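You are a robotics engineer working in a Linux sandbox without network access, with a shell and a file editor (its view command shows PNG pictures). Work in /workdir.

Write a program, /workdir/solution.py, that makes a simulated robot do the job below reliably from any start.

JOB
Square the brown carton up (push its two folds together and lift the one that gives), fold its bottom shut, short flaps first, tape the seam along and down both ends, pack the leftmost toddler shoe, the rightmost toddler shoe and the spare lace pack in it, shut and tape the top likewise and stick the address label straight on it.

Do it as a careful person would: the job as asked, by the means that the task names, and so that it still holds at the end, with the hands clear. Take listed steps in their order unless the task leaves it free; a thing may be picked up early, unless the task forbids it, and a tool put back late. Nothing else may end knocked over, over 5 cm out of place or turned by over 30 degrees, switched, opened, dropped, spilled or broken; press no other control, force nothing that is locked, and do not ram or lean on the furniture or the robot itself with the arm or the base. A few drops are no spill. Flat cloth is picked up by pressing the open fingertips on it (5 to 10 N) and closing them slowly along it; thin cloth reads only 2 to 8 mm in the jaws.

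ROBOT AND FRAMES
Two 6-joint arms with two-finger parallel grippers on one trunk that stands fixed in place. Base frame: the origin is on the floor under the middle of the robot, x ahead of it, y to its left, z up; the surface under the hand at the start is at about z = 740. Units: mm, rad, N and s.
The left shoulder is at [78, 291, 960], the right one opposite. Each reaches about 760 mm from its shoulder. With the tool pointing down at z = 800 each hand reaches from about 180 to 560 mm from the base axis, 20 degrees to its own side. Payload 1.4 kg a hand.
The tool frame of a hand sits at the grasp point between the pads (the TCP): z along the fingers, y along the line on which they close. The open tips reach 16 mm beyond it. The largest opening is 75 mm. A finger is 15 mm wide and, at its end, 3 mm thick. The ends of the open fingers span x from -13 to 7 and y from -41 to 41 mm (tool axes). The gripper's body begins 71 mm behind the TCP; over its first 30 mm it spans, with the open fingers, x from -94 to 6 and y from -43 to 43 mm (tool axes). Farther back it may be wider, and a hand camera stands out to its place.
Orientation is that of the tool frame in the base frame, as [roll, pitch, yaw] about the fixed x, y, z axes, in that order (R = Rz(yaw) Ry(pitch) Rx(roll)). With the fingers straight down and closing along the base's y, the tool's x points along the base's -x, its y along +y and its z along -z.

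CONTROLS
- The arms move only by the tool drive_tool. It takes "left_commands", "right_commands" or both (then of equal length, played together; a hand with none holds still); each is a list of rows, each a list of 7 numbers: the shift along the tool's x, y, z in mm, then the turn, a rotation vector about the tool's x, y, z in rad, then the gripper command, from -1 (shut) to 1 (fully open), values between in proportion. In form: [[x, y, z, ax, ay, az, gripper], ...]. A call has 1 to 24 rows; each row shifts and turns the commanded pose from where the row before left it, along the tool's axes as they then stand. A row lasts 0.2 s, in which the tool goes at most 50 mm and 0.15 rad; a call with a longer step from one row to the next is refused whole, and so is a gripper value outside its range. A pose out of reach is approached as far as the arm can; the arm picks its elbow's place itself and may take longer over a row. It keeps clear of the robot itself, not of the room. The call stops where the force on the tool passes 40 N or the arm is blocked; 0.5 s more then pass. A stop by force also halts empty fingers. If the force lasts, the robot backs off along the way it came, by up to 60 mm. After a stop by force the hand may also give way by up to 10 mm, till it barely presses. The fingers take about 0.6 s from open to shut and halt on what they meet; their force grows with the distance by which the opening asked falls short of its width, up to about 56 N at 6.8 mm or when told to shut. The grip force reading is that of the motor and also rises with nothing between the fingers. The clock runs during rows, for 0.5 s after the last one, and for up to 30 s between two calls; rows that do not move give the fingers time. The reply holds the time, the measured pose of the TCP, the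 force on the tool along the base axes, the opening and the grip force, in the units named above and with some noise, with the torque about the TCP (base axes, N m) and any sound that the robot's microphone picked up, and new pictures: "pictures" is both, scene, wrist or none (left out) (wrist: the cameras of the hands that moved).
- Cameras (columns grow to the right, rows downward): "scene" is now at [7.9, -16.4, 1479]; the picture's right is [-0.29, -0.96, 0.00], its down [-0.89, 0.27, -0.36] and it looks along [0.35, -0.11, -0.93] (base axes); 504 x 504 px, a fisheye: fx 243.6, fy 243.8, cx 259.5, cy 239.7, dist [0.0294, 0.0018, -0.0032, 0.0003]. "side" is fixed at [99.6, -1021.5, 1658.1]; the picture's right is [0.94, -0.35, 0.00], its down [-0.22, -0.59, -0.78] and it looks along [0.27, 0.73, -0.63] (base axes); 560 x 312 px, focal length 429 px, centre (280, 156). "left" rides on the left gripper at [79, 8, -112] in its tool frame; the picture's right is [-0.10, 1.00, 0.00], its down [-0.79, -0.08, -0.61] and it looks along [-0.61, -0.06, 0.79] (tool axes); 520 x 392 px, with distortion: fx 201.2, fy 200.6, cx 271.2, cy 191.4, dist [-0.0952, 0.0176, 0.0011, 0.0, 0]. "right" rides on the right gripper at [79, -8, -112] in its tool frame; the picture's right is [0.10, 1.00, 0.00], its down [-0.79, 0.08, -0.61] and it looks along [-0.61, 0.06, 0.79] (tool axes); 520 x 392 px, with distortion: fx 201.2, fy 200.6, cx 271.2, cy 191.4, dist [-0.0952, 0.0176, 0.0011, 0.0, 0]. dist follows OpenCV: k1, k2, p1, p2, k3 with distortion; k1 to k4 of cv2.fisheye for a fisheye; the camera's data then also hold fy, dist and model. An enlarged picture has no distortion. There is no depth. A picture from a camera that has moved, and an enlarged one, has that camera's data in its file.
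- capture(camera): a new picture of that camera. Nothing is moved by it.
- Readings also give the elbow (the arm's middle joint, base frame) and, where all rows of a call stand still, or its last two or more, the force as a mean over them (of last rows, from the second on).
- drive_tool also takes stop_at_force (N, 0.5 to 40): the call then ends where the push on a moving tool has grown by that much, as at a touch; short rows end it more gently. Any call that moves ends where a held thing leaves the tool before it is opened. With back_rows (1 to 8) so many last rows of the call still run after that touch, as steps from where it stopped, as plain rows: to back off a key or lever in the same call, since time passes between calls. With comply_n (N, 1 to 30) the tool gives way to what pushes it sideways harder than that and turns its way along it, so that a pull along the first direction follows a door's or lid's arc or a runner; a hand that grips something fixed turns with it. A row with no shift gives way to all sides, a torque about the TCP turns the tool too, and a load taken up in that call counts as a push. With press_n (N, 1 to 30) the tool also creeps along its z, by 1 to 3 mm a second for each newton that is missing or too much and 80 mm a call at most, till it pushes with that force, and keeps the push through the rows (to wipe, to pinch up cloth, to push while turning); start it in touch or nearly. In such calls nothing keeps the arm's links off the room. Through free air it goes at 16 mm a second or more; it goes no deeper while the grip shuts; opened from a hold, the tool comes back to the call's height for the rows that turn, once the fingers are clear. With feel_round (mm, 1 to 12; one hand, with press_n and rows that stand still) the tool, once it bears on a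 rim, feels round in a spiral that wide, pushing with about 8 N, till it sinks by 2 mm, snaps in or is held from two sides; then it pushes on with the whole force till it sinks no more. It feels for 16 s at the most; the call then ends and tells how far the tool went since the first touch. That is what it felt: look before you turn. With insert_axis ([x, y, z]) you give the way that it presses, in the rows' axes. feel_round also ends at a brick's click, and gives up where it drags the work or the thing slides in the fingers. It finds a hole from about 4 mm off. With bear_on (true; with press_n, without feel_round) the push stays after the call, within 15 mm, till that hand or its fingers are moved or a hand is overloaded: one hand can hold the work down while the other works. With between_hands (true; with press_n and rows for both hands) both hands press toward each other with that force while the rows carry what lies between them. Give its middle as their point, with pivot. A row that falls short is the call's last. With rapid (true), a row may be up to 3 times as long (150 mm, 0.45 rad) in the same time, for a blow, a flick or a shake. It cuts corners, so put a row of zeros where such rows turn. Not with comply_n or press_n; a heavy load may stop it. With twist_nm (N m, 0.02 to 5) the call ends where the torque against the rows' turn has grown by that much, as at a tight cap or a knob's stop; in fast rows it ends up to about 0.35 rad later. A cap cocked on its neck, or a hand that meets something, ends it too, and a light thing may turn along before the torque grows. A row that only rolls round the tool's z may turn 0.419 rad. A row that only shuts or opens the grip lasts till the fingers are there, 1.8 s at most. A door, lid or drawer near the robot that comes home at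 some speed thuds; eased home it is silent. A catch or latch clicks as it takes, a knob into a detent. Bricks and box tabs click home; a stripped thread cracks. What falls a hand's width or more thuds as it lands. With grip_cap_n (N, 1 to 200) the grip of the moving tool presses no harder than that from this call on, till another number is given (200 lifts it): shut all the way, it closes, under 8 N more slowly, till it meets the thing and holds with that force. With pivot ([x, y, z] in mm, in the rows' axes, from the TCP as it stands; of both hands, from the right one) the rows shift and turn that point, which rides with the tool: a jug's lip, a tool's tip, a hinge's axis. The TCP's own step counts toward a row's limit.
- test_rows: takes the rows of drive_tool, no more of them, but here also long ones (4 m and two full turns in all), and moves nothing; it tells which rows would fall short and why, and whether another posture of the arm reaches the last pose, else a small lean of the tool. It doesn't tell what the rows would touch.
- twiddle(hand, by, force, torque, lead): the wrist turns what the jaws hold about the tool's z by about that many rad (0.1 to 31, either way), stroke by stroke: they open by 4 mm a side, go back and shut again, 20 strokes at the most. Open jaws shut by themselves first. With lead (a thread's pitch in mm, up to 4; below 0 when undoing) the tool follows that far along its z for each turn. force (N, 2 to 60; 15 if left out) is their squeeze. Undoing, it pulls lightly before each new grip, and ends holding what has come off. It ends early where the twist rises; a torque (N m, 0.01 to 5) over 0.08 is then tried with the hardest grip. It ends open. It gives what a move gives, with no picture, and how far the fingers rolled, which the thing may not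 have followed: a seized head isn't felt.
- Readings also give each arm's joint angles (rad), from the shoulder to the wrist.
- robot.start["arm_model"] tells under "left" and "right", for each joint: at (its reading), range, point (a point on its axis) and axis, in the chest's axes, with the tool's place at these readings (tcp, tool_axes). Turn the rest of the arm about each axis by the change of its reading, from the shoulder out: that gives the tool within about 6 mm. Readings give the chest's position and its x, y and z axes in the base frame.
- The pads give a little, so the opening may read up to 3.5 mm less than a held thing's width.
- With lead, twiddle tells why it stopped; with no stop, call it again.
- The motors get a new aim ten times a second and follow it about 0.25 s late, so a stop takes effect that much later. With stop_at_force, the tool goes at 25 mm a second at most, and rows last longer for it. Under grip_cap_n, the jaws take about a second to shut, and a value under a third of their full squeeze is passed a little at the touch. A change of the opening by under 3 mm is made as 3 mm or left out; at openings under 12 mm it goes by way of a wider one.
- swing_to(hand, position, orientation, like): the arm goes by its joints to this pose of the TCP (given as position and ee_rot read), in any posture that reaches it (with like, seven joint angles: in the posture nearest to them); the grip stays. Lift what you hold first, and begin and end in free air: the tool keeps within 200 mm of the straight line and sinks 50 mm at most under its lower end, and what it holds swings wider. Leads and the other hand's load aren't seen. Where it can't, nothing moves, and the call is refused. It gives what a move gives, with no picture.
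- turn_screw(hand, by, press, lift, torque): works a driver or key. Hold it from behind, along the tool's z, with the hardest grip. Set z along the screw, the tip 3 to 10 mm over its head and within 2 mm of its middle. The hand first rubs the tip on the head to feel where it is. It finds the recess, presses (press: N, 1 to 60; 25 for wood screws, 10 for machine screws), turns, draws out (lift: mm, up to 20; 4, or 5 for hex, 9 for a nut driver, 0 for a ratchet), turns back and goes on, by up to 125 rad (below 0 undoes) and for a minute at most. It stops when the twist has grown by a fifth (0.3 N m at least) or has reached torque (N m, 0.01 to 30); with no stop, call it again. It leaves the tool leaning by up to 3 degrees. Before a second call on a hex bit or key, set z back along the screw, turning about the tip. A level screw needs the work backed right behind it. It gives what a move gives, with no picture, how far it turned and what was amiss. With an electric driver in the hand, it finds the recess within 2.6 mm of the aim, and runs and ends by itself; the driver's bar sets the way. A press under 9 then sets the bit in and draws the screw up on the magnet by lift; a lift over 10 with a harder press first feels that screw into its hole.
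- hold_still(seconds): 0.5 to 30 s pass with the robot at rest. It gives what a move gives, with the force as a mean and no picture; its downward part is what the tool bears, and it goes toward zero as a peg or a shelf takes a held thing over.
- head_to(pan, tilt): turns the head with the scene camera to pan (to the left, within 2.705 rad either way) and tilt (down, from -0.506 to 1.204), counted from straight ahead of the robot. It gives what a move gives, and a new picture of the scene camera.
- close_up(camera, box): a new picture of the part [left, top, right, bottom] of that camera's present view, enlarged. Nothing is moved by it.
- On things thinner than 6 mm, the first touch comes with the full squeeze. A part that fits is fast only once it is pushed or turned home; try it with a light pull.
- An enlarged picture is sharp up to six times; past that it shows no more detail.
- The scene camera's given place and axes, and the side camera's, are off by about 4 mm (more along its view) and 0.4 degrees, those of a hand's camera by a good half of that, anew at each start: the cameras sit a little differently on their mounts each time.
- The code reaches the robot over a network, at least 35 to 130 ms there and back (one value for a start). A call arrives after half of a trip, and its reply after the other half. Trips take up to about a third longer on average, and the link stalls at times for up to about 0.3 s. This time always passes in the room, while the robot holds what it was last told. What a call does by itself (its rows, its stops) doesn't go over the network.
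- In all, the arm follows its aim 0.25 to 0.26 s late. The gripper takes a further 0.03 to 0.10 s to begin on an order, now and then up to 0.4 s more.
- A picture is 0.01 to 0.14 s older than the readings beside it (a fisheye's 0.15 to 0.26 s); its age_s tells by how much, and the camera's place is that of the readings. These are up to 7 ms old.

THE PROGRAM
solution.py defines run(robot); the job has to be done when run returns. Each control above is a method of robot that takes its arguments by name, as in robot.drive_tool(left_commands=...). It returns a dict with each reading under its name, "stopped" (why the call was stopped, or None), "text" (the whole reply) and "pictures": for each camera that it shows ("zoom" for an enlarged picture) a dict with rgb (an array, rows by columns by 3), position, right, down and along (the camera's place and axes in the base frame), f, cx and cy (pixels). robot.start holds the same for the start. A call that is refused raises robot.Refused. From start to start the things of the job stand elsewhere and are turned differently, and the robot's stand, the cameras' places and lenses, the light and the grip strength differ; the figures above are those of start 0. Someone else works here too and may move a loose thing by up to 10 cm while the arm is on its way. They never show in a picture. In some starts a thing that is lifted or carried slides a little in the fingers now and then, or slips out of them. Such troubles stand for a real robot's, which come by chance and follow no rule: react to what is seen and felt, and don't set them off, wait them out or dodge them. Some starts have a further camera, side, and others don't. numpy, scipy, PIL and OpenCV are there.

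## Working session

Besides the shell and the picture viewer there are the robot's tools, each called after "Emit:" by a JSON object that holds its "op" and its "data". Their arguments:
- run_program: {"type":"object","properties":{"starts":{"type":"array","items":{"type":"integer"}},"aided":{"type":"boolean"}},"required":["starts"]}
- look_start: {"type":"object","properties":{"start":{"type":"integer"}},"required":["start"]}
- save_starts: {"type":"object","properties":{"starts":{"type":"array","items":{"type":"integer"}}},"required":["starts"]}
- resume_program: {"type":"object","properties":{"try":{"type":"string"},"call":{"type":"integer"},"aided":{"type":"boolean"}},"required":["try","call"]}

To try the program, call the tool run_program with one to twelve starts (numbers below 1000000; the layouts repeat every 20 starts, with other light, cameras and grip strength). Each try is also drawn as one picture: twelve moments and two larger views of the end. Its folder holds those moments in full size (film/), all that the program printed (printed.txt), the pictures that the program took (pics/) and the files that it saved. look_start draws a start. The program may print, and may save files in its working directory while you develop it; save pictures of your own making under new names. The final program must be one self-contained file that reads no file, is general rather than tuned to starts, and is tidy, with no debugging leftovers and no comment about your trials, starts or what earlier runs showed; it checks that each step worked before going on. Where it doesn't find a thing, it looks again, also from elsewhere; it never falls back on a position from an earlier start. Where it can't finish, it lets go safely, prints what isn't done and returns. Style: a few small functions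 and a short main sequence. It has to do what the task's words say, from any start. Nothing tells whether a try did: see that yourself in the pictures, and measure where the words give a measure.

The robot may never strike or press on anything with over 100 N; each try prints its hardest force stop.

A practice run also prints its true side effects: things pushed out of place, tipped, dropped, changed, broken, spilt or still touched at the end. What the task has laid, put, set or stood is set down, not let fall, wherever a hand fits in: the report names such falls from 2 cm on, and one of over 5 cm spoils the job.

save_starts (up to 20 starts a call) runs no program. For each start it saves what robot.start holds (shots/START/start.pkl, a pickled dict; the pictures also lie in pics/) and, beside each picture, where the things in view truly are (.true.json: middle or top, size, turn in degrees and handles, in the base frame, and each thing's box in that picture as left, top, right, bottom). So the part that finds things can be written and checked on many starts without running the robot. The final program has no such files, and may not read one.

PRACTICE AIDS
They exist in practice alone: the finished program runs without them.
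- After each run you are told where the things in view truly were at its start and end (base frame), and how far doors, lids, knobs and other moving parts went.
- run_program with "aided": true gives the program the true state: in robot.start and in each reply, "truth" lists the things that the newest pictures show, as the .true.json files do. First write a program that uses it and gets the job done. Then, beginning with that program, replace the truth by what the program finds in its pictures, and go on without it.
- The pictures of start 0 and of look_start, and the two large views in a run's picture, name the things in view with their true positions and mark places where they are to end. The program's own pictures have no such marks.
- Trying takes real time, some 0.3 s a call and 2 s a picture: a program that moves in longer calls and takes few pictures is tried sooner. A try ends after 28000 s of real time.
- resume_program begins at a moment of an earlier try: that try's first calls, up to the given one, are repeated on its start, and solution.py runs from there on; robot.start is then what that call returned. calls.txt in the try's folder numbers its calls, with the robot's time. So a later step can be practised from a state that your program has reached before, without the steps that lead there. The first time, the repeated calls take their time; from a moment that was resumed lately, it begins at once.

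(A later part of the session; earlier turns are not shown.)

```bash
cd /workdir; cat sol/c_flat.py sol/d_box.py
```

```text
# ---------------------------------------------------------------- the flat carton

UPRIGHT = tool(-Z, -Y)
FLAT_AREA = patch(-FOLD, FOLD, -136, 136)
FOLD_HANDS = patch(-FOLD - 92, -FOLD, 0, 80), patch(FOLD, FOLD + 34, -15, 40)      # the room that they need


def at_rest(hand, swing=0):
    out = heading(swing)
    return Goal(SHOULDER[hand] + (175 + abs(swing)) * out + 70 * Z, tool(slant(out, 10), -out))


def rest_hands(arms):
    """Both hands up, and out of the head's view."""
    rest = {"left": at_rest("left"), "right": at_rest("right", -65)}
    rest = {hand: goal for hand, goal in rest.items() if np.linalg.norm(arms[hand].place() - goal.point) > 30}
    low = {hand: Z * (930 - arms[hand].place()[2]) for hand in rest if arms[hand].place()[2] < 920}
    if low:
        arms.shift(30, **low)
    if rest:
        arms.travel(rest)
    arms.regain()


def look_for(arms, eyes, kind, count=1):
    """Things of a kind: seen by the head, or else by a hand's camera from several sides."""
    hand = "right" if kind is GUN else "left"
    middle, within = (vec(280, -480, TABLE), 380) if kind is GUN else (vec(450, -20, TABLE), 500)
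    found = eyes.find(kind, middle, within, count)
    for swing in (-65, -30, 0, -90) if kind is GUN else (-30, 30, 0):
        if len(found) == count:
            break
        arms.travel({hand: at_rest(hand, swing)})
        found = eyes.find(kind, middle, within, count)
        if len(found) < count:
            found = locate(eyes.peek(hand, arms[hand].tcp * [1, 1, 0] + vec(*100 * heading(swing)[:2], TABLE)), kind, middle, within, count)
    if len(found) < count:
        raise Trouble(f"the {kind.name} can't be found")
    eyes.places[kind.name] = sorted(found, key=lambda thing: -thing.origin[1])
    return eyes.places[kind.name][0]


def look_round(arms, eyes):
    rest_hands(arms)
    for kind, count in ((SHOE, 2), (PACK, 1), (LABEL, 1), (GUN, 1)):
        look_for(arms, eyes, kind, count)
    eyes.survey()


def squaring_spot(eyes, flat):
    """Where the flat carton, square to the robot, and the hands at its folds have room."""
    def cost(spot):
        rooms = (*[eyes.room(spot.at(area)) for area in (FLAT_AREA, *FOLD_HANDS)], spot.origin[0] - 302,
                 min(eyes.room(flat.toward(spot, part).at(FLAT_AREA)) for part in np.linspace(0.15, 1, 7)))
        return flat.apart(spot) + sum(max(0, 20 - room)**2 for room in rooms) / 2
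    return min((Frame(x, y, TABLE, -90) for x, y in grid(range(316, 401, 8), range(-330, -60, 8))), key=cost)


def slide_flat(arms, flat, end):
    """Press a fingertip of each hand on the flat carton, far apart, and take it along."""
    places = patch(-FOLD + 25, FOLD - 25, -110, 110, 10)
    places = places[np.minimum(flat.at(places), end.at(places))[:, 0] > 280]
    across = flat.toward(end, 0.5).at(places)[:, 1]

    def tips(part, up, press=0, drag=0):
        step = {}
        for hand, k in SIDE.items():
            point = places[np.argmax(k * across)] + up * Z
            way = flat.toward(end, part + 0.1).at(point) - flat.toward(end, part - 0.1).at(point)
            push = drag * way / (np.linalg.norm(way) + 1) - Z * press
            step[hand] = Goal(flat.toward(end, part).at(point), tool(slant(X, 4), -X), 0, push)
        return step
    arms.travel(tips(0, 90))
    arms.settle(tips(0, 15))
    arms.move(tips(0, 0), tips(0, 0, 5), speed=6, wait=1)
    arms.move(*[tips(part, 0, 5, 3.5) for part in np.linspace(0.2, 1, 5)], speed=10, wait=2)
    arms.move(tips(1, 0), tips(1, 30), speed=10)


def lay_out(arms, eyes):
    """Bring the flat carton to where there is room to square it up."""
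    spot = None
    for _ in range(7):
        rest_hands(arms)
        flat = look_for(arms, eyes, FLAT)
        spot = spot or squaring_spot(eyes, flat)
        if flat.apart(spot) < 20 and flat.at(FLAT_AREA)[:, 0].min() > 170:
            return flat
        slide_flat(arms, flat, flat.toward(spot, 1 / np.ceil(flat.apart(spot) / 130)))
    raise Trouble("the flat carton doesn't come free")


def fold_stop(flat, point, lean, push=NIL):
    """The left fingertip as a stop at the left fold."""
    return flat.goal(point, tool(slant(X, lean), -Y), 0, push, 16 * Z)


def clamp_folds(arms, flat):
    """Set a fingertip on the table beside each fold, and push the carton against the left one."""
    def tips(up, press, gap=25, push=0):
        return {"left": fold_stop(flat, vec(-FOLD - 15, 0, up), 37, push * X - press * Z),
                "right": flat.goal(vec(FOLD - 2 + gap, 0, up + 16), UPRIGHT, 0, -push * X - press * Z * 0.7, NIL)}
    arms.travel(tips(100, 0))
    arms.settle(tips(15, 0))
    arms.move(tips(0, 0), tips(0, 3.5), speed=5, wait=1)
    arms.move(tips(0, 3.5, -29), tips(0, 3.5, -23, 9), speed=5, wait=2)
    if abs(span(arms) - 2 * FOLD + 3) > 20:
        raise Trouble("the fingertips aren't at the folds")
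    return flat.moved(-23, 0, 0)


def span(arms):
    return np.linalg.norm(arms.left.place(16 * Z) - arms.right.place(16 * Z))


def square_up(arms, eyes):
    """Push the folds together, lift the right one over its dead point and bend the creases well past square."""
    flat = clamp_folds(arms, lay_out(arms, eyes))
    stop, start, width = flat.local(arms.left.place(16 * Z)), flat.local(arms.right.tcp), span(arms)

    def corner(deg, slid):
        return start + vec(170 * (cos(deg) - 1) + slid - 5, 0, 170 * sin(deg) - 2)

    def hold(deg, slid, push):
        return fold_stop(flat, stop + (vec(slid, 0, 6) if slid else 0), np.clip(deg - 60, 37, 52), push * X - Z * (0 if slid else 2))

    def lift(deg, slid, push, jaw=0):
        below = 14 + 0.3 * np.clip(deg - 25, 0, 30)
        point = corner(deg, slid) + vec(1 + 0.28 * below + jaw / 2, 0, 16 - below)
        return {"left": hold(deg, slid, push),
                "right": flat.goal(point, UPRIGHT, jaw, -push * unit(corner(deg, 0) - stop - 13 * Z), NIL)}

    def fork(deg, push, slid=70, out=0, drag=0):
        turn = tool(slant(X, deg / 2 - 90), -Y)
        depth = 25 * cos(deg / 2) / sin(deg / 2) - 16 - out
        return {"right": flat.goal(corner(deg, slid) + turn[:, 2] * depth, turn, 50, turn[:, 2] * push - X * drag, NIL)}
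    for most in (16.5, 18.5, 20.5):
        arms.move(lift(8, 0, 12), lift(8, 0, most), speed=6, wait=7)
        arms.move(lift(15, 0, 12), lift(25, 0, 8), lift(40, 0, 5), speed=6)
        print("   span", most, span(arms) - width)
        if span(arms) < width - 10:
            break
    if not 10 < width - span(arms) < 42:
        raise Trouble("the carton doesn't open")
    arms.move(*[lift(deg, 0, push) for deg, push in ((60, 3), (80, 2))], speed=8)
    arms.move(lift(80, 1, 1), lift(80, 70, 1), lift(90, 70, 1, 25), lift(100, 70, 1, 50), speed=10, wait=1)
    leaning = tool(slant(X, -40), -Y)
    arms.move({"right": flat.goal(corner(100, 70) + vec(6, 0, 6), leaning, 50, NIL, vec(0, 25, 16))}, speed=8, wait=1)
    arms.move(*[{**fork(deg, 2), "left": hold(deg, 70, 2)} for deg in (100, 113)], speed=8, wait=1)
    arms.shift(12, left=flat.turn @ vec(-130, 0, 200))
    slid = 70 - np.clip(-258 - flat.origin[1], 0, 80)
    arms.move(fork(125, 3), fork(135, 3), fork(143, 3), speed=8, wait=10)
    arms.move(fork(136, 2, slid, drag=min(2, (70 - slid) / 10)), speed=8, wait=2)
    arms.move(*[fork(deg, 0, slid, out) for deg, out in ((130, 0), (115, 0), (100, 5), (90, 15), (90, 60))], speed=8)
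    rest_hands(arms)
    eyes.box = flat.moved(slid - 85, 0, ON_SIDE - TABLE)
    if abs(eyes.carton(OPEN).shear) > 20:
        raise Trouble("the carton doesn't stay square")


# ---------------------------------------------------------------- turning the carton
# A carton's frame is at the middle of its walls, with x along the seam toward the right hand.

OPEN, AJAR, SHUT = (0, 0, 0, 0), (90, 90, 45, 45), (90, 90, 90, 90)       # the upper flaps' angles
STATIONS = [(430, -180, -48), (445, -140, -45), (410, -210, -51), (455, -105, -41), (390, -235, -55),
            (375, -255, -58), (415, -150, -48)]       # where both arms reach all round the carton, best first


def station(eyes, z):
    """Where the carton has room to be folded and taped."""
    def room(spot):
        return min(eyes.room(spot.at(patch(-124, 124, -89, 89))) - 25, eyes.room(spot.at(patch(-200, 215, -40, 40))), 25)
    return max((Frame(x, y, z, deg) for x, y, deg in STATIONS), key=room)


def packing_spot(eyes):
    def room(spot):
        corners = spot.at(patch(-124, 124, -89, 89))
        return min(eyes.room(corners), corners[:, 0].min() - 140, 65)
    return max((station(eyes, ON_BOTTOM).moved(-70, -aside, 0) for aside in (0, 15, 30, 45, 60)), key=room)


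def turn_on_end(arms, eyes):
    """Lift the carton between two fingertips near its left end, so that it swings a quarter turn."""
    box, spot = eyes.carton(SHUT), station(eyes, ON_END).moved(22, -5, 0)
    start, end = box.moved(-72, 0, -20), spot.moved(-20, 0, 64)
    turns = {"left": spin(Y, -45) @ tool(slant(-Y, 57), -X), "right": tool(slant(Y, 57), -X)}

    def axle(frame, height=None, push=9.0, gap=0):
        up = TABLE + height - frame.origin[2] if height else 0
        return {hand: frame.goal(vec(0, k * (88 + gap), up), turns[hand], 0, push * vec(0, -k, 0.06), 16 * Z)
                for hand, k in SIDE.items()}
    arms.travel(axle(start, 280, 0, 50))
    arms.settle(axle(start, None, 0, 28))
    arms.move(axle(start, None, 0), axle(start), speed=6, wait=2)
    spy("turn")
    arms.move(axle(start, 205), axle(start, 250), speed=9, wait=6)
    spy("turn")
    arms.move(*[axle(start.toward(end, part), 250) for part in (0.5, 1)], speed=12, wait=3)
    spy("turn")
    arms.move(axle(end), speed=6, wait=2)
    spy("turn")
    arms.move(axle(end, None, 0), axle(end, None, 0, 30), speed=8)
    arms.move(axle(end, 290, 0, 50))
    rest_hands(arms)
    eyes.box = spot
    eyes.carton(OPEN)
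    if eyes.tape_on(patch(-120, -60, -8, 8, 124)) > 0.5:
        eyes.box = station(eyes, ON_FLAPS)
        raise Trouble("the carton hasn't swung round")


def turn_on_bottom(arms, eyes):
    """Take the carton by its uppermost flap, turn its opening up and set it down where it is to be packed."""
    box, spot = eyes.carton(), packing_spot(eyes)

    def hold(frame, tipped, up, back=0, jaw=0):
        tip, turn = spin(Y, tipped - 90), tool(slant(Y, 48), -Y)
        height = TABLE + TOP * sin(tipped) + 124 * cos(tipped) + up
        return {"right": Frame(*frame.origin[:2], height, frame.deg).goal(
            tip @ (on_flap(X, 0, 64, off=1.75)[0] - turn[:, 2] * back), tip @ turn, jaw, NIL, NIL)}
    arms.travel(hold(box, 0, 45, 75, 66))
    arms.settle(hold(box, 0, 0, 65, 66))
    arms.move(hold(box, 0, 0, 0, 66), speed=8, trim=3)
    if not 1.2 < arms.grip("right", 0) < 9:
        raise Trouble("the right hand missed the flap")
    spy("turn")
    arms.right.load = NIL, 0.7
    arms.move(*[hold(box.toward(spot, tipped / 90), tipped, 14) for tipped in range(0, 91, 15)], speed=14)
    arms.right.load = NIL, 0
    arms.move(hold(spot, 90, -4), speed=6, wait=1)
    spy("turn")
    arms.grip("right", 50)
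    arms.move(hold(spot, 90, 70, jaw=50), speed=15)
    rest_hands(arms)
    eyes.box = spot
    eyes.carton()
    if eyes.tape_on(grid([-124], [-8, 8], range(-45, -15, 5))) < 0.2:
        eyes.box = box
        raise Trouble("the carton hasn't turned")


def stand_up(arms, eyes):
    """Take the lying carton by its upper bottom flap, turn its bottom up and stand it on its station."""
    tube, spot = eyes.carton(), station(eyes, ON_FLAPS)

    def hold(frame, tipped, flare, up, back=0, jaw=0):
        tip, inward = spin(X, -tipped), vec(0, cos(flare), -sin(flare))
        fingers = inward * cos(54) + X * sin(54)
        height = TABLE + 136 * sin(tipped) + 88 * cos(tipped) + up
        return {"left": Frame(*frame.origin[:2], height, frame.deg).goal(
            tip @ (vec(-48, -113, 86) - fingers * back), tip @ tool(fingers, inward), jaw, NIL, NIL)}
    arms.travel(hold(tube, 0, 35, 55, 70, 62))
    arms.settle(hold(tube, 0, 35, -18, 70, 62))
    arms.move(hold(tube, 0, 35, 2, -3, 62), speed=8, trim=3)
    arms.move(hold(tube, 0, 35, 14), speed=8, wait=3)
    if not 1.2 < arms.left.opening < 9:
        raise Trouble("the left hand missed the flap")
    arms.left.load = NIL, 1.1
    clear = tube.moved(0, 25, 0)
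    arms.move(*[hold(clear, tipped, 8, 22) for tipped in (18, 30)], speed=15)
    arms.move(*[hold(clear.toward(spot, part), tipped, 8, 22)
                for tipped, part in ((45, 0), (60, 0.1), (75, 0.3), (90, 0.6), (90, 1))], speed=15)
    arms.left.load = NIL, 0
    arms.move(hold(spot, 90, 6, -6), speed=6, wait=1)
    arms.grip("left", 62)
    arms.move(hold(spot, 90, 6, 100, jaw=62), speed=15)
    rest_hands(arms)
    eyes.box = spot
    eyes.carton()


# ---------------------------------------------------------------- flaps

TO_SQUARE, PAST_SQUARE = [-24, 0, 16, 35, 55, 75, 90], [108, 126, 144, 158]


def aslant(along, across, camera):
    """A tool that points down, by so many degrees along the seam and across it."""
    return tool(vec(sin(along) / cos(along), sin(across) / cos(across), -1), heading(camera))


# A folder tells for each angle of its flap: the hand, the flap's side, the tool's axes, its opening, the force
# and the place along the flap.

def left_folder(deg):
    return "left", -X, aslant(np.interp(deg, [0, 90, 130, 158], [42, 40, 28, 15]), 0, 180), 0, 2 + deg / 40, 0


def right_folder(deg):
    knots = [5, -12, -20, -8], [28, 24, 22, 12], [-75, -62, -52, -55]
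    return "right", X, aslant(*[np.interp(deg, [0, 90, 130, 158], k) for k in knots]), 0, 2 + deg / 40, 0


def keeper(deg):
    return "right", X, aslant(4, 0, -147), 0, 2 + deg / 40, -42


def back_folder(deg):
    return "left", Y, aslant(50, -45, -170), 0, 4 + deg / 30, 35


def front_folder(deg):
    return "right", -Y, aslant(0, 45, -90), 66, 4 + deg / 30, 10


def folding(arms, box, folders, deg, push=1, up=0):
    """A hand that folds nothing holds the carton where it is, against the other's push."""
    step = {}
    for hand, side, turn, jaw, force, along in (folder(deg) for folder in folders):
        point, normal = on_flap(side, deg, 66, along, 6.5)
        step[hand] = goal = box.goal(point + up * Z, turn, jaw, -normal * force * push * np.clip(deg / 12, 0, 1))
    for hand in SIDE.keys() - step.keys():
        down = arms[hand].goal.push * Z
        step[hand] = arms[hand].goal._replace(push=down - goal.push * [1, 1, 0] * (0.5 if down.any() else 1))
    return step


def fold(arms, box, folders, stops):
    arms.travel(folding(arms, box, folders, stops[0] - 4, 0, 60))
    arms.settle(folding(arms, box, folders, stops[0], 0), within=4)
    for last, deg in zip(stops, stops[1:]):
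        arms.move(*[folding(arms, box, folders, d) for d in ((last + deg) / 2, deg)], speed=10, trim=6, wait=8 * (deg > 155))
    spy("box")


def let_spring(arms, box, folders, deg):
    steps = [folding(arms, box, folders, d, 0) for d in range(deg - 20, 20, -20)]
    arms.move(*steps, folding(arms, box, folders, 30, 0, 55), speed=15)


def wall_stop(box, gap=0, up=0):
    """The left hand's open fingertips against the left wall."""
    return {"left": box.goal(vec(-127 - gap, 0, 25 + up), aslant(42, 0, 180), 66)}


def pinch(box, up=-6, jaw=None, push=NIL):
    """The right hand at the right flap."""
    turn = tool(slant(Y, 35), -Y)
    return {"right": box.goal(on_flap(X, 0, 72, off=1.75)[0] - turn[:, 2] * up, turn, jaw, push, NIL)}


def lead(arms, box, spot):
    """Take the open carton by its right flap and slide it to a spot."""
    arms.travel(pinch(box, 80, 60))
    arms.settle(pinch(box, 50))
    arms.move(pinch(box), speed=12, wait=1, trim=3)
    if not 1.2 < arms.grip("right", 0) < 9:
        raise Trouble("the right hand missed the flap")
    arms.move(*[pinch(box.toward(spot, part)) for part in np.linspace(0.2, 1, 5)], speed=10, wait=1)


def let_go_of_flap(arms, box):
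    arms.grip("right", 50)
    arms.move(pinch(box, 70), speed=15)


def wedge_square(arms, box, spot):
    """With the right flap held, draw the walls square and fold the left flap in, where it keeps them so."""
    def wedge(frame, deg, force, up=0):
        point, normal = on_flap(-X, deg, 70, -25, 3.5)
        return {"left": frame.goal(point + up * Z, tool(slant(X, 24), Y), 40, -normal * force, vec(-3, -20, 16)),
                **pinch(spot, push=normal * force * [1, 1, 0])}
    arms.travel(wedge(box, -15, 0, 70))
    arms.settle({"left": wedge(box, -15, 0, 35)["left"]})
    arms.move(wedge(box, -15, 0), wedge(box, 0, 0), wedge(box, 10, 2), wedge(spot, 14, 2), wedge(spot, 30, 3),
              wedge(spot, 52, 4), speed=8)
    arms.move(wedge(spot, 30, 0), wedge(spot, 10, 0), wedge(spot, 10, 0, 50), speed=15)


def fold_left_flap(arms, eyes):
    spot = station(eyes, eyes.box.origin[2])
    lead(arms, eyes.carton(), spot)
    eyes.box = spot
    if spot.origin[2] == ON_FLAPS:
        wedge_square(arms, eyes.carton(), spot)
    box = eyes.carton()
    fold(arms, box, [left_folder], TO_SQUARE + PAST_SQUARE)
    let_spring(arms, box, [left_folder], 158)
    let_go_of_flap(arms, box)


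def fold_right_flap(arms, eyes):
    box = eyes.carton((90, 0, 0, 0))
    arms.travel(wall_stop(box, 35, 135))
    arms.settle(wall_stop(box, 25))
    arms.move(wall_stop(box), speed=8)
    fold(arms, box, [right_folder], TO_SQUARE + [96])
    let_spring(arms, box, [right_folder], 96)
    arms.move(wall_stop(box, 30), wall_stop(box, 35, 135))
    if box.origin[2] == ON_FLAPS:
        fold(arms, box, [left_folder, right_folder], [35, 65, 90] + PAST_SQUARE)
        let_spring(arms, box, [left_folder, right_folder], 158)
    eyes.flaps = (90, 90, 0, 0)


def flap_end(box, side, deg, back=0, jaw=None, press=0):
    """The level left hand at the left end of a long flap."""
    point, hinge = (on_flap(side, deg, out, 0, 1.75)[0] for out in (67, 0))
    turn = tool(X + 0.18 * unit(hinge - point), hinge - point)
    return {"left": box.goal(point - 104 * X - back * turn[:, 2], turn, jaw, -press * Z, NIL)}


def steer(arms, eyes, side, deg):
    """Take a long flap by its end and slide the carton to its station. Tell where that is by the hand's readings."""
    held, spot = eyes.carton(), station(eyes, eyes.box.origin[2])
    arms.travel(flap_end(held.moved(0, 0, 45), side, deg, 70, 56))
    arms.settle(flap_end(held, side, deg, 55))
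    arms.move(flap_end(held, side, deg), speed=10, wait=1, trim=3)
    if not 1.2 < arms.grip("left", 0) < 9:
        raise Trouble("the left hand missed the flap")
    for _ in range(3):
        box, last = eyes.carton(), held
        if box.apart(spot) < 12:
            break
        held = Frame(*spot.at(box.local(held.origin)), held.deg + spot.deg - box.deg)
        arms.move(*[flap_end(last.toward(held, part), side, deg) for part in (0.3, 0.7, 1)], speed=10, wait=1)
    return held


def let_go_of_end(arms, held, side, deg):
    arms.grip("left", 36)
    arms.move(flap_end(held, side, deg, 55), flap_end(held.moved(0, 0, 45), side, deg, 70), speed=15)


def roll_flap(arms, eyes, side):
    """The empty carton would tip under a push, so the hand turns the flap while it bears down."""
    rest_hands(arms)
    held = steer(arms, eyes, side, 0)
    arms.move(*[flap_end(held, side, deg, press=6) for deg in (0, 15, 30, 45, 60, 75, 86)], speed=8, wait=12)
    spy("box")
    arms.move(flap_end(held, side, 65, press=4), flap_end(held, side, 46), speed=10)
    let_go_of_end(arms, held, side, 46)
    eyes.flaps = AJAR if side[1] < 0 else (90, 90, 45, 0)
    spy("box")


def fold_long_flaps(arms, eyes):
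    """Goods keep the right flap from being bent well past square, so it is held down meanwhile."""
    box = eyes.carton((90, 50, 0, 0))
    fold(arms, box, [keeper], TO_SQUARE[3:])
    arms.bear("right", -16 * Z)
    fold(arms, box, [back_folder], TO_SQUARE)
    arms.bear("left", -17 * Z)
    let_spring(arms, box, [keeper], 94)
    fold(arms, box, [front_folder], TO_SQUARE)
    arms.bear("right", -15 * Z)
    spy("box")
    let_spring(arms, box, [back_folder, front_folder], 90)


def straddle(box, up, press=0):
    """The left hand's open fingertips on both long flaps."""
    return {"left": box.goal(vec(-65, 0, TOP + up), tool(slant(X, 28 + up / 8), -X), 72, -press * Z, vec(4, 0, 16))}


def hold_shut(arms, box):
    arms.move(straddle(box, 95), speed=40)
    arms.settle(straddle(box, 70))
    for up, press in ((45, 2), (30, 8), (12, 14), (0, 18), (0, 20)):
        arms.move(straddle(box, up, press), speed=6, trim=5)


def spy(tag):
    pass


def log(*words):
    print(*words, file=open("log.txt", "a"))
```

```bash
cd /workdir; cat sol/e_tape.py sol/f_pack.py sol/g_label.py sol/h_run.py; cat dev/full.py; cat dev/harness.py
```

```text
# ---------------------------------------------------------------- taping
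# The gun's frame is at its middle as it lies on its side, with x from the handle to the roller.

ROLLER, HANDLE, GUN_WEIGHT = vec(141, -50, 0), vec(-50, -17.5, -4), (vec(25, 0, 0), 4.6)
GUN_GRASP = tool(slant(X, 5), X)
LANE = np.r_[grid(range(-116, 117, 3), [-6, 6], [TOP + 1]), grid([-124], [-6, 6], range(14, 42, 3))]


def in_hand(point):
    return (point - HANDLE) @ GUN_GRASP


def at_gun(gun, up, jaw=None):
    return {"right": gun.goal(HANDLE + (29 + up) * Z, GUN_GRASP, jaw, NIL, NIL)}


def come_over(arms, eyes, hand, kind, above):
    """Bring a hand over the place where a thing was last seen, and follow it up with the hand's camera."""
    places = eyes.places[kind.name]
    arms.travel(above(places[0], 150))
    for _ in range(4):
        last = places[0]
        arms.settle(above(last, 0), within=4)
        found = locate(eyes.peek(hand, last.origin), kind, last.origin, 140, len(places))
        if not found:
            arms.move(above(last, 150))
            rest_hands(arms)
            look_for(arms, eyes, kind, len(places))
            break
        places[0] = min(found, key=last.apart)
        if last.apart(places[0]) < 45:
            return places[0]
    raise Trouble(f"the {kind.name} isn't where it was")


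def take_gun(arms, eyes):
    gun = come_over(arms, eyes, "right", GUN, lambda gun, up: at_gun(gun, 70 + 0.7 * up, 60))
    arms.settle(at_gun(gun, 0), speed=10)
    if not 16 < arms.grip("right", 0) < 28:
        raise Trouble("the right hand missed the tape gun")
    arms.right.load = in_hand(GUN_WEIGHT[0]), GUN_WEIGHT[1]
    arms.move(at_gun(gun, 10), at_gun(gun, 170), speed=12)
    return gun


def put_gun_back(arms, gun):
    arms.travel(at_gun(gun, 230), 25)
    arms.settle(at_gun(gun, 30), speed=15)
    arms.move(at_gun(gun, 2), speed=6, trim=2)
    arms.right.load = NIL, 0
    arms.move(at_gun(gun, 0), speed=5, wait=1)
    arms.grip("right", 55)
    arms.move(at_gun(gun, 50), at_gun(gun, 170), speed=20)


class Roller:
    """Guides the gun's roller in the carton's frame: by place along a face, by force into it."""

    def __init__(self, arms, box):
        self.arms, self.box, self.at = arms, box, in_hand(ROLLER)
        self.x, self.z, self.force = 0, 0, NIL

    def goal(self, x, z, pitch, push=NIL, y=0):
        nose = vec(cos(pitch), 0, -sin(pitch))
        return {"right": self.box.goal(vec(x, y, z), np.c_[nose, np.cross(-Y, nose), -Y] @ GUN_GRASP, 0, push, self.at)}

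    def go(self, x, z, pitch, push_x=None, push_z=None, speed=6):
        """Where no push is given, the force that the last step lacked is added."""
        push = vec(self.force[0] if push_x is None else push_x, self.force[1], self.force[2] if push_z is None else push_z)
        self.arms.move(self.goal(x, z, pitch, push), speed=speed)
        self.force = push + self.arms.right.strain() @ self.box.turn
        self.x, y, self.z = self.box.local(self.arms.right.place(self.at))
        log("  %d %d %d > %d %d %d F" % (x, z, pitch, self.x, y, self.z), *self.force.round(1), self.arms.heard.split("\n")[0], truly(self))

    def correct(self, x, z):
        """Take the roller to be at (x, z), as felt from the carton's faces."""
        self.at = self.at + self.box.turn @ vec(x - self.x, 0, z - self.z) @ self.arms.right.turn
        self.x, self.z = x, z

    def align(self, eyes):
        """See how far to the side the roller truly is."""
        arm, across = self.arms.right, self.box.turn[:, 1]
        off = (eyes.roller() - arm.place(self.at)) @ across
        self.at = self.at + off * across @ arm.turn


def side_hold(box, up, press=0, pull=0):
    """The left fingertip on the back flap, out of the gun's way."""
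    return {"left": box.goal(vec(-75, 64, TOP + 3 + up), aslant(36, -46, -170), 0, -press * Z - pull * X)}


def tape_first_end(roller):
    """Press the tape on the right end wall, roll up it and over the edge."""
    roller.go(168, -12, 92, 0, 0, speed=15)
    roller.go(146, -12, 92, -1.5)
    for push in (-3, -5.5):
        roller.go(roller.x, -12, 92, push)
    wall = roller.x
    for z in (4, 20, 32):
        roller.go(wall, z, 92, -5.5)
    for z in range(38, 100, 5):
        roller.go(wall, z, 92, -2.2)
        if roller.x < wall - 12:
            break
    else:
        raise Trouble("the roller doesn't come over the carton's edge")
    over = roller.z + 4
    for inside in (21, 30):
        roller.go(wall - inside, over, 92, 0, 0)
        roller.go(wall - inside, over - 4, 92, None, -1.5)
        roller.go(wall - inside, roller.z - 3, 92, None, -7)
        if roller.x < wall - 12:
            break
        roller.go(wall + 4, over + 6, 92, 0, 0)
    roller.go(wall - 40, roller.z, 92, None, -7)
    roller.correct(roller.x + 135 - wall, 65)


def roll_to(roller, x, press=8):
    roller.go(x, roller.z, np.interp(x, [-110, -20, 60, 100], [22, 60, 88, 92]), None, -press)


def tape_far_end(roller, eyes):
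    """Roll on till the roller drops over the edge, then down the left end wall, and tip the blade into the tape."""
    top = roller.z
    for x in range(-104, -180, -7):
        roll_to(roller, x, 5.5)
        if roller.z < top - 10:
            break
    roller.go(roller.x - 10, top - 28, 18, 0, 0)
    roller.go(roller.x - 3, top - 36, 18)
    roller.go(roller.x, top - 36, 18, 2)
    for down in (36, 50, 64, 78):
        roller.go(roller.x, top - down, 18, 5.5)
        if roller.force[2] < -9:
            raise Trouble("the gun catches on the carton's edge")
    for pitch in range(30, 62, 5):
        roller.go(roller.x, top - down, pitch, 5, -2)
        if "snap" in roller.arms.heard:
            break
    roller.go(roller.x - 25, top - down, 30, 0, 0, speed=10)
    roller.go(roller.x - 10, top + 25, 35, 0, 0, speed=15)


def tape_seam(arms, eyes, box):
    roller = Roller(arms, box)
    arms.travel(roller.goal(175, 110, 92), 25)
    roller.go(172, 20, 92, 0, 0, speed=15)
    roller.align(eyes)
    tape_first_end(roller)
    for x in (80, 60):
        roll_to(roller, x)
    arms.move(straddle(box, 35), speed=10)
    arms.move(side_hold(box, 35))
    arms.settle(side_hold(box, 10))
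    arms.move(side_hold(box, 0), side_hold(box, 0, 9), side_hold(box, 0, 17, 1.5), speed=6, trim=3)
    for x in range(45, -91, -15):
        roll_to(roller, x)
    tape_far_end(roller, eyes)
    arms.travel(roller.goal(100, 110, 88), 25)
    spy("box")
    arms.move(side_hold(box, 0), side_hold(box, 60), speed=15)
    spy("box")


def tape(arms, eyes):
    rest_hands(arms)
    if eyes.carton(AJAR).apart(station(eyes, 0)) > 25:
        let_go_of_end(arms, steer(arms, eyes, Y, 47), Y, 47)
    box = eyes.carton()
    gun = take_gun(arms, eyes)
    hold_shut(arms, box)
    spy("box")
    tape_seam(arms, eyes, box)
    put_gun_back(arms, gun)
    spy("box")
    rest_hands(arms)
    eyes.carton(SHUT)
    eyes.tape_on(LANE)


# ---------------------------------------------------------------- packing

Grasp = namedtuple("Grasp", "top height squeeze tilts")
GRASPS = {SHOE.name: Grasp(63, 30, 25, (28, 36, 44)), PACK.name: Grasp(28, 21, 10, (40, 44, 25, 10))}
FLOOR = -46.5


def at_thing(thing, kind, tilt, up=0, jaw=None):
    return {"left": thing.goal(Z * (GRASPS[kind.name].height + up), aslant(tilt, 0, 180), jaw, NIL, NIL)}


def take(arms, eyes, kind, tilt):
    """Lift the leftmost thing of a kind."""
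    thing = come_over(arms, eyes, "left", kind, lambda thing, up: at_thing(thing, kind, tilt, 72 + up, 75))
    arms.move(at_thing(thing, kind, tilt), speed=10, trim=2)
    print("   tilt", tilt, "miss", arms.left.miss())
    if arms.grip("left", 0, GRASPS[kind.name].squeeze) < 25:
        raise Trouble(f"the left hand missed the {kind.name}")
    print("   width", arms.left.opening)
    arms.left.load = NIL, 0.8
    arms.move(at_thing(thing, kind, tilt, 70), speed=15)
    arms.shift(25, left=145 * Z + 70 * unit((SHOULDER["left"] - thing.origin) * [1, 1, 0]))


def pack(arms, eyes, kind, x, y, up=0):
    """Lower a thing through the middle of the opening, then aside and against the right wall."""
    box = eyes.carton()
    places = eyes.places[kind.name][0], box.moved(x, y, FLOOR + up), box.moved(x, 0, FLOOR + 150)
    tilt = min(GRASPS[kind.name].tilts, key=lambda t: max(3, *[lean("left", at_thing(p, kind, t)["left"]) for p in places]))
    take(arms, eyes, kind, tilt)

    def at(x, y, up):
        return at_thing(box.moved(x, y, FLOOR), kind, tilt, up)
    arms.travel(at(25, 0, 205), 30)
    arms.settle(at(25, 0, 200))
    spy("left")
    arms.move(at(25, 0, 165), at(x, 0, 150), at(x, 0, 74), at(x + 6, y, 72), speed=10, trim=2)
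    print("   in", arms.left.miss())
    arms.move(at(x + 6, y, up - 3), speed=8, wait=1, trim=2)
    print("   down", arms.left.miss())
    arms.left.load = NIL, 0
    arms.grip("left", arms.left.opening + 14)
    eyes.places[kind.name].pop(0)
    arms.move(at(x, y, 60), at(x, 0, 85), at(x, 0, 200), speed=15)
    rest_hands(arms)
    spy("packed")


# ---------------------------------------------------------------- the label
# The label's frame is at its middle, with x from its free end toward the feeder.

Hold = namedtuple("Hold", "hand skew pitch")
HOLDS = [Hold(hand, skew, pitch) for hand, skews in (("left", (0, -15, 15, 30)), ("right", (15, 30, 45)))
         for pitch in (15, 24, 34) for skew in skews]


def at_label(label, hold, x, up, jaw=None, push=0):
    turn = spin(Y, hold.pitch) @ tool(heading(hold.skew), heading(hold.skew - 90))
    return {hold.hand: label.goal(vec(x, 0, up), turn, jaw, push * X, vec(-3, 0, 16))}


def label_hold(box, label):
    """The first way to take the label that is within reach and clear of the carton."""
    def fault(hold):
        goals = [at_label(label, hold, x, 0)[hold.hand] for x in (-25, -90)]
        worst = max(lean(hold.hand, goal) for goal in goals)
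        for goal in goals:
            corners = goal.point + (np.r_[HAND_CORNERS, [-WRIST_TO_TCP]] - goal.at) @ goal.turn.T
            worst += max(0, 45 - (abs(box.local(corners)) - [124, 89, TOP]).max(1).min()) / 2
        return max(worst, 4)
    return min(HOLDS, key=fault)


def take_label(arms, eyes, box):
    """Feel for the feeder with the lower finger, pinch the label's free end and draw it off."""
    label = look_for(arms, eyes, LABEL).moved(0, 0, 78)
    hold = label_hold(box, label)
    print("  ", hold)
    arms.travel(at_label(label, hold, -110, 120, 46))
    arms.settle(at_label(label, hold, -85, 0))
    spy(hold.hand)
    arms.move(at_label(label, hold, -45, 0), speed=8, trim=3)
    arms.move(at_label(label, hold, -20, 0, push=0.5), speed=5, wait=1, trim=1e-3)
    x = label.local(arms[hold.hand].place(vec(-3, 0, 16)))[0] - 2 - 23 * sin(hold.pitch)
    print("   touch", arms[hold.hand].miss() @ label.turn)
    spy(hold.hand)
    arms.settle(at_label(label, hold, x, 0), speed=5)
    arms.grip(hold.hand, 0)
    arms.move(*[at_label(label, hold, x - back, up) for back, up in ((15, 5), (40, 14), (90, 45), (110, 130))], speed=8)
    return hold


def presser(top, hand, x, up, press=0):
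    """A fingertip on top of the carton."""
    y, turn = (0, aslant(-12, 18, -120)) if hand == "right" else (56, aslant(42, -52, 140))
    return {hand: top.goal(vec(x, y, 3 + up), turn, 0, -press * Z)}


def stick_label(arms, eyes):
    """Let the hanging end touch down, lay the rest after it, and hold it down while the finger comes off."""
    box = eyes.carton(SHUT)
    hold = take_label(arms, eyes, box)._replace(pitch=38)
    top, other = box.moved(0, 0, TOP), "right" if hold.hand == "left" else "left"
    arms.travel(at_label(top, hold, 0, 135), 20)
    arms.settle(at_label(top, hold, 0, 105), speed=10)
    spy(hold.hand)
    spy("label")
    arms.move(*[at_label(top, hold, x, up) for x, up in ((0, 70), (-10, 50), (-18, 30), (-24, 14))], speed=6)
    spy("label")
    arms.travel(presser(top, other, 45, 110))
    arms.settle(presser(top, other, 38, 30))
    arms.move(presser(top, other, 38, 0), presser(top, other, 38, 0, 8), speed=6)
    arms.move(at_label(top, hold, -26, 20, 14), speed=4, wait=2)
    arms.move(at_label(top, hold, -45, 20), at_label(top, hold, -90, 28), speed=5)
    spy("label")
    arms.move(at_label(top.moved(0, 50 * SIDE[hold.hand], 0), hold, -100, 70))
    arms.move(presser(top, other, 38, 0), presser(top, other, 38, 25), speed=8)
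    rest_hands(arms)
    spy("label")


def smooth_label(arms, eyes):
    found = eyes.find(STUCK, eyes.box.origin, 90)
    if not found:
        raise Trouble("the label isn't on the carton")
    arms.travel(presser(found[0], "right", 40, 2 * TOP + 60))
    for y in (0, -22, 22):
        strip = found[0].moved(0, y, 2 * TOP)
        arms.move(*[presser(strip, "right", *step) for step in ((38, 20), (38, 0, 4), (-42, 0, 4), (-42, 20))], speed=10)
    rest_hands(arms)
    spy("label")


# ---------------------------------------------------------------- the job

STEPS = [
    ("find the things", look_round),
    ("square the carton up", square_up),
    ("stand it bottom up", stand_up),
    ("fold the left bottom flap", fold_left_flap),
    ("fold the right bottom flap", fold_right_flap),
    ("fold the back bottom flap", roll_flap, Y),
    ("fold the front bottom flap", roll_flap, -Y),
    ("tape the bottom", tape),
    ("turn the carton on its end", turn_on_end),
    ("turn it on its bottom", turn_on_bottom),
    ("pack the leftmost shoe", pack, SHOE, 45, 36),
    ("pack the rightmost shoe", pack, SHOE, 45, -36),
    ("pack the lace pack", pack, PACK, 72, 0, 42),
    ("fold the left top flap", fold_left_flap),
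    ("fold the right top flap", fold_right_flap),
    ("fold the long top flaps", fold_long_flaps),
    ("tape the top", tape),
    ("stick the label on", stick_label),
    ("smooth the label down", smooth_label),
]
from harness import *
import time
NAMES={'shoe':('toddler shoe',90),'lace pack':('spare lace pack',0),'label':('address label',90),'tape gun':('red tape gun',0)}
def true_box(truth,z):
    T={t['name']:t for t in truth or []}; C={}; A=[]; B=[]
    g=lambda n:T.get('brown carton'+n)
    ax=[vec(*g(' %s wall'%n)['axis']) for n in('right','back','left') if g(' %s wall'%n)]
    ax=unit(np.mean(ax,0)) if ax else -X if z==ON_SIDE else Z*np.sign(z-830)
    for n,L,k,h in(('front',A,1,51),('right',B,1,46.6),('back',A,-1,51),('left',B,-1,46.6)):
        w=g('' if n=='front' else ' %s wall'%n)
        for e,sg in(('bottom',1),('top',-1)):
            f=g(' %s %s flap'%(n,e))
            if f: L.append(-k*sg*vec(*f['axis'])); C[n]=vec(*f['pivot'])-sg*h*ax
        if w:
            C[n]=vec(*w['centre'])
            if 'pivot' in w and not L: L.append(k*unit(C[n]-w['pivot']))
    if not C or not(A or B): return None
    a=unit(C['right']-C['left']) if 'left' in C and 'right' in C else unit(np.mean(A,0)) if A else np.cross(np.mean(B,0),ax)
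    b=unit(C['back']-C['front']) if 'back' in C and 'front' in C else unit(np.mean(B,0)) if B else np.cross(ax,a)
    c=np.mean([C[n]-o for n,o in(('right',121*a),('left',-121*a),('back',86*b),('front',-86*b)) if n in C],0)
    now={''.join(w[0] for w in n.split()[2:4]):t['now'] for n,t in sorted(T.items()) if 'now' in t and 'flap' in n}
    return dict(c=c,a=a,b=b,ax=ax,now=now)
def box_text(t): return '(%.0f,%.0f,%.0f,%.0f) th%.0f '%(*t['c'],wrap(bearing(t['a'])+60,180)-60,np.degrees(np.arccos(t['a']@t['b'])))+' '.join('%s%.0f'%kv for kv in t['now'].items() if abs(kv[1])>3.5)
class Dev2(Dev):
    def __init__(s,robot):
        s.tap=Tap(robot); s.arms=Arms(s.tap); s.v={}; S.seen=s.seen; S.spy=s.spy; s.said=None
        if robot.start['time']==0: s.eyes=Eyes(s.arms); return
        s.eyes=Eyes.__new__(Eyes); s.eyes.arms=s.arms
        for f in sorted(glob.glob('/workdir/runs/*/ck_*.pkl'),key=os.path.getmtime)[::-1]:
            with open(f,'rb') as h:
                d=key(robot.start)-pickle.load(h)
                if -3<d[0]<9 and abs(d[1:]).max()<4:
                    s.tap.n,s.arms.left,s.arms.right,e,s.v=pickle.load(h); s.eyes.__dict__.update(e); print('resumed',f[14:]); return
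        raise SystemExit('no checkpoint')
    def keep(s,tag,**more):
        r=s.tap.pic
        pickle.dump(dict(pic=next(iter(r['pictures'].values())),truth=r.get('truth'),arms={h:(s.arms[h].tcp,s.arms[h].turn,s.arms[h].opening) for h in SIDE},**more),open('d_%03d_%s.pkl'%(s.tap.n,tag.replace(' ','')),'wb'))
    def seen(s,name,p,F,score,match):
        T=s.tap.pic.get('truth') or []; q='' if score>.7 and match>(.8 if name=='carton' else .65) else ' q%.2f/%.2f'%(score,match); cam=next(iter(s.tap.pic['pictures']))[0]
        if name=='carton':
            t=true_box(T,F.origin[2]); s.keep('box',**(t or {}))
            if not t: print('   box?',show(F),F.flaps.round(),q); return
            e=-F.local(t['c'])[:2]; da=wrap(F.deg-bearing(t['a']),180); txt=box_text(t)+(' ERR %s %.0f'%(e.round(),da) if abs(e).max()>6 or abs(da)>2 else '')+q
            if txt!=s.said: print('   box',txt)
            s.said=txt
        elif name=='roller':
            g=[t for t in T if t['name']=='red tape gun']; A=s.arms.right; G=A.turn@GUN_GRASP.T; r=F
            if g:
                c,h=vec(*g[0]['centre']),vec(*g[0]['handles'][0]); u=unit(h-c); v=unit(np.cross(G[:,2],u)); u0=unit(vec(-93.3,-17.4,0)); r=c+u*(ROLLER@u0)+v*(ROLLER@np.cross(Z,u0))
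            s.keep('roller',p=r); print('   roller off %.0f err %.0f m%.2f'%((F-A.place(in_hand(ROLLER)))@G[:,2],(F-r)@G[:,2],match))
        else:
            s.keep(name,F=(*F.origin,F.deg)); n,o=NAMES.get(name,(None,0)); L=[t for t in T if t['name']==n]
            if not L: q and print('  ',cam,name,show(F),q); return
            t=min(L,key=lambda t:np.hypot(*F.local(vec(*t['centre']))[:2])); e=vec(*-F.local(vec(*t['centre']))[:2],wrap(F.deg-t['yaw']-o,180))
            if cam!='z' or q or abs(e).max()>10: print('  ',cam,name,'err',e.round(),q)
    def spy(s,tag):
        if tag in('left','right'): s.tap.capture(camera=tag); s.keep(tag); return
        s.eyes.look(s.eyes.box.origin+30*Z,75); T=s.tap.pic.get('truth'); t=true_box(T,s.eyes.box.origin[2]); s.keep('spy',**(t or {}))
        if not t: return
        if tag=='packed':
            F=Frame(*t['c'],wrap(bearing(t['a'])+60,180)-60); print('    in box',[(*F.local(vec(*x['centre'])).round().astype(int).tolist(),x['tilt']) for x in T if x['name'] in('toddler shoe','spare lace pack')])
        elif tag=='turn': print('    > c',t['c'].round(),'phi %.0f'%np.degrees(np.arctan2(-t['a'][2],t['a']@heading(-50))),'b %.0f'%(57*t['b'][2]))
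        elif tag=='label':
            F=Frame(*t['c'],wrap(bearing(t['a'])+60,180)-60); print('    label',[(*F.local(vec(*x['centre'])).round().astype(int).tolist(),round(wrap(x['yaw']+90-F.deg,180)),x['tilt'],x['foot_top_z']) for x in T if x['name']=='address label'])
        else: print('    >',box_text(t))
def go(robot,until=99,tries=1):
    d=go1(robot,until,tries); d.eyes.box and d.spy('end'); return d
def go1(robot,until=99,tries=1):
    d=Dev2(robot)
    for i in range(d.v.get('next',0),min(len(STEPS),until+1)):
        try: STEPS[i][1](d.arms,d.eyes,*STEPS[i][2:]) if tries==1 else attempt(d.arms,d.eyes,*STEPS[i][1:])
        except Trouble as t: print('TROUBLE',t); return d
        d.v['next']=i+1; d.mark('%d%s'%(i,STEPS[i][1].__name__))
    return d
"dev only: loads sol/*.py into one namespace, adds checkpoints and truth eyes"
import sys,glob,pickle,json,os,types
sys.path.insert(0,'/workdir/dev'); sys.path.insert(0,'/workdir/tools')
import numpy as np
np.set_printoptions(precision=1,suppress=True,linewidth=200)
S=types.ModuleType('S'); sys.modules['S']=S
for f in sorted(glob.glob('/workdir/sol/*.py')): exec(compile(open(f).read(),f,'exec'),S.__dict__)
from S import *
import cv2
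LAY=pickle.load(open('/workdir/looks/layouts.pkl','rb'))
def things(k):
    L=LAY[k]; fl=Frame(*L['flat'][0][:2],740,L['flat'][0][2]); R=[('shoe',s,(54,143,63)) for s in L['shoes']]+[('pack',L['pack'][0],(75,45,28))]
    R+=[('gun',L['gun'][0] if L['gun'] else (*fl.at(vec(365,177,0))[:2],fl.deg+180),(307,125,58))]
    l=L['label'][0]; R+=[('feeder',(*(vec(*l[:2],0)+27*heading(l[2]+90))[:2],l[2]),(120,118,75))]
    lf=[o for o in L['other'] if 'leaflet' in o[0]]
    if lf: R+=[('leaflet',lf[0][1],(420,193,265))]
    elif k in(0,2,4,5,7,8,11,17): R+=[('leaflet',(*fl.at(vec(0,429,0))[:2],fl.deg),(420,193,265))]
    return R
class Tap:
    "counts calls, keeps checkpoints"
    def __init__(s,robot): s.r=robot; s.start=robot.start; s.Refused=robot.Refused; s.n=0; s.last=robot.start; s.truth=robot.start.get('truth')
    def __getattr__(s,name):
        def f(**k):
            r=getattr(s.r,name)(**k); s.n+=1
            if 'left_position' in r: s.last=r
            if 'truth' in r: s.truth=r['truth']
            if r.get('pictures'): s.pic=r
            if name=='drive_tool':
                x=[l for l in r['text'].split('\n') if l and not l.startswith(('time','left_','right_','chest','head pan','left joints','right joints'))]
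                if x and x[0].replace(', rip','')!='heard: rip': print('   !',s.n,' '.join(x)[:150])
            return r
        return f
def slack(hand, goal):
    q = inverse(hand, goal.point - goal.turn @ goal.at, goal.turn)
    return min((q - LOW).min(), (HIGH - q).min())
def key(r): return np.r_[r['time'],r['left_position'],r['right_position']]
class Dev:
    def __init__(s,robot,Eyes=None):
        s.tap=Tap(robot); s.arms=Arms(s.tap); s.eyes=(Eyes or TruthEyes)(s.arms); s.v={}
        if robot.start['time']>0:
            for f in sorted(glob.glob('/workdir/runs/*/ck_*.pkl'),key=os.path.getmtime)[::-1]:
                with open(f,'rb') as h:
                    k=pickle.load(h); d=key(robot.start)-k
                    if -.1<d[0]<9 and abs(d[1:]).max()<3:
                        s.tap.n,s.arms.left,s.arms.right,e,s.v=pickle.load(h); s.eyes.__dict__.update(e); print('resumed',f[9:]); break
            else: raise SystemExit('no checkpoint')
    def mark(s,name):
        with open(f'ck_{name}.pkl','wb') as h:
            pickle.dump(key(s.tap.last),h); pickle.dump((s.tap.n,s.arms.left,s.arms.right,{k:v for k,v in s.eyes.__dict__.items() if k not in('arms','r')},s.v),h)
        print('== %s: call %d t%d'%(name,s.tap.n,s.tap.last['time']))
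    def show(s,tag=''):
        print('  ',tag,*['| %s miss%s w%.0f'%(h[0],s.arms[h].miss().round().astype(int),s.arms[h].opening) for h in SIDE])
    def zoom(s,cam,P,half):
        from cam import Cam
        try: c=Cam(s.tap.capture(camera=cam)['pictures'][cam])
        except s.tap.Refused: cam='scene'; c=Cam(s.tap.capture(camera=cam)['pictures'][cam])
        u,v=c.project(np.array(P,float)); H,W=c.rgb.shape[:2]; a=half;b=half*H/W
        u=np.clip(u,a,W-a);v=np.clip(v,b,H-b)
        return s.tap.close_up(camera=cam,box=[int(x) for x in(u-a,v-b,u+a,v+b)])
def show(F): return '(%.0f,%.0f,%.0f,%.0f)'%(*F.origin,F.deg)
class TruthEyes:
    def __init__(s,arms): s.arms=arms; s.k=None
    def layout(s,k):
        s.k=k; m=np.ones((300,400),'uint8')
        for n,p,sz in things(k):
            P=Frame(*p[:2],0,p[2]).at(np.array([(i*sz[0]/2,j*sz[1]/2,0) for i,j in((1,1),(1,-1),(-1,-1),(-1,1))]))
            if n=='gun': P=Frame(*p[:2],0,p[2]).at(np.c_[[(-153,-30),(-153,-5),(-20,-5),(-10,45),(35,63),(80,45),(95,0),(135,-20),(153,-45),(150,-62),(90,-62),(-20,-32)],np.zeros(12)])
            cv2.fillPoly(m,[((P[:,1::-1]+[1000,200])/4).round().astype('int32')],0)
        s.map=4*(cv2.distanceTransform(m,cv2.DIST_L2,5)-cv2.distanceTransform(1-m,cv2.DIST_L2,5))
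    def room(s,P): i=((P[...,:2]+[200,1000])/4).round().astype(int); return s.map[i[...,0],i[...,1]].min(-1)
    def zoom(s,P,half):
        u,v=np.clip(s.head.pixels(P),half,504-half)
        return s.arms.robot.close_up(camera='scene',box=[int(x) for x in(u-half,v-half,u+half,v+half)])
    def keep(s,tag,r,**more):
        pickle.dump(dict(pic=next(iter(r['pictures'].values())),truth=r['truth'],arms={h:(s.arms[h].tcp,s.arms[h].turn,s.arms[h].opening) for h in SIDE},**more),open('d_%03d_%s.pkl'%(s.arms.robot.n,tag),'wb'))
    def truth(s,P=None,half=90):
        s.r=s.zoom(P,half) if P is not None else s.arms.robot.capture(camera='scene')
        s.T=s.r['truth']; return {t['name']:t for t in s.T}
    def survey(s):
        s.head=Picture(s.arms.call('head_to',pan=-.3,tilt=1.1)['pictures']['scene']); f=s.flat()
        s.layout(int(np.argmin([f.apart(Frame(*L['flat'][0][:2],740,L['flat'][0][2])) for L in LAY])))
        for P in((520,180),(520,-200),(300,-520)): s.keep('survey',s.zoom(vec(*P,740),100))
    def flat(s):
        T=s.truth(); T.update(s.truth(vec(350,-180,740),110)); w,k=[(T['brown carton %s wall'%n],k) for n,k in(('right',-120),('left',120),('back',-85)) if 'brown carton %s wall'%n in T][0]
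        a=np.cross(Z,w['axis']); a*=-np.sign(a[1]); f=Frame(*(vec(*w['centre'])+k*a)[:2],740,bearing(a)); print('   flat',show(f)); s.keep('flat',s.r,frame=(*f.origin,f.deg)); return f
    def carton(s,guess=None):
        T=s.truth(guess.origin if guess else vec(330,-220,828),90); C={}; A=[]; B=[]
        g=lambda n:T.get('brown carton'+n)
        ax=[vec(*g(' %s wall'%n)['axis']) for n in('right','back','left') if g(' %s wall'%n)]
        ax=unit(np.mean(ax,0)) if ax else -X if guess is None else Z*np.sign(guess.origin[2]-830)
        for n,L,k,h in(('front',A,1,51),('right',B,1,46.6),('back',A,-1,51),('left',B,-1,46.6)):
            w=g('' if n=='front' else ' %s wall'%n)
            for e,sg in(('bottom',1),('top',-1)):
                f=g(' %s %s flap'%(n,e))
                if f: L.append(-k*sg*vec(*f['axis'])); C[n]=vec(*f['pivot'])-sg*h*ax
            if w:
                C[n]=vec(*w['centre'])
                if 'pivot' in w and not L: L.append(k*unit(C[n]-w['pivot']))
        if not C: print('   box hidden'); return guess
        a=unit(C['right']-C['left']) if 'left' in C and 'right' in C else unit(np.mean(A,0)) if A else np.cross(ax,np.mean(B,0))
        b=unit(C['back']-C['front']) if 'back' in C and 'front' in C else unit(np.mean(B,0)) if B else np.cross(a,ax)
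        c=np.mean([C[n]-o for n,o in(('right',120*a),('left',-120*a),('back',85*b),('front',-85*b)) if n in C],0); F=Frame(*c,wrap(bearing(a)+55,180)-55)
        s.now={''.join(w[0] for w in n.split()[2:]):t['now'] for n,t in sorted(T.items()) if 'now' in t and 'carton' in n}
        s.keep('box',s.r,c=c,a=a,b=b,ax=ax)
        print('   box',show(F),'th%.0f'%np.degrees(np.arccos(a@b)),' '.join('%s%.0f'%(k[:2],v) for k,v in s.now.items() if abs(v)>2.5 and k[1]!='w')); return F
    def roller(s):
        g=s.truth(s.arms.right.place(in_hand(vec(60,-10,20))),60).get('red tape gun'); c,h=vec(*g['centre']),vec(*g['handles'][0]); G=s.arms.right.turn@GUN_GRASP.T; u=unit(h-c); v=unit(np.cross(G[:,2],u)); u0=unit(vec(-93.3,-17.4,0))
        p=c+u*(ROLLER@u0)+v*(ROLLER@np.cross(Z,u0)); s.keep('roller',s.r,p=p)
        return p
def truly(r):
    T={t['name']:t for t in r.arms.robot.capture(camera='scene').get('truth',[])}; g=T.get('red tape gun')
    if not g: return ''
    c,h=vec(*g['centre']),vec(*g['handles'][0]); A=r.arms.right; G=A.turn@GUN_GRASP.T; u=unit(h-c); v=unit(np.cross(G[:,2],u)); u0=unit(vec(-93.3,-17.4,0)); p=c+u*(ROLLER@u0)+v*(ROLLER@np.cross(Z,u0))
    e=np.degrees(np.cross(G@u0,u))@G
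    return '| true %d %d %d dh %d %d %d rot %.1f %.1f'%(*r.box.local(p).round(),*((h-A.place(in_hand(vec(-93.3,-17.4,0))))@G).round(),e[1],e[2])
S.truly=lambda r:''
```

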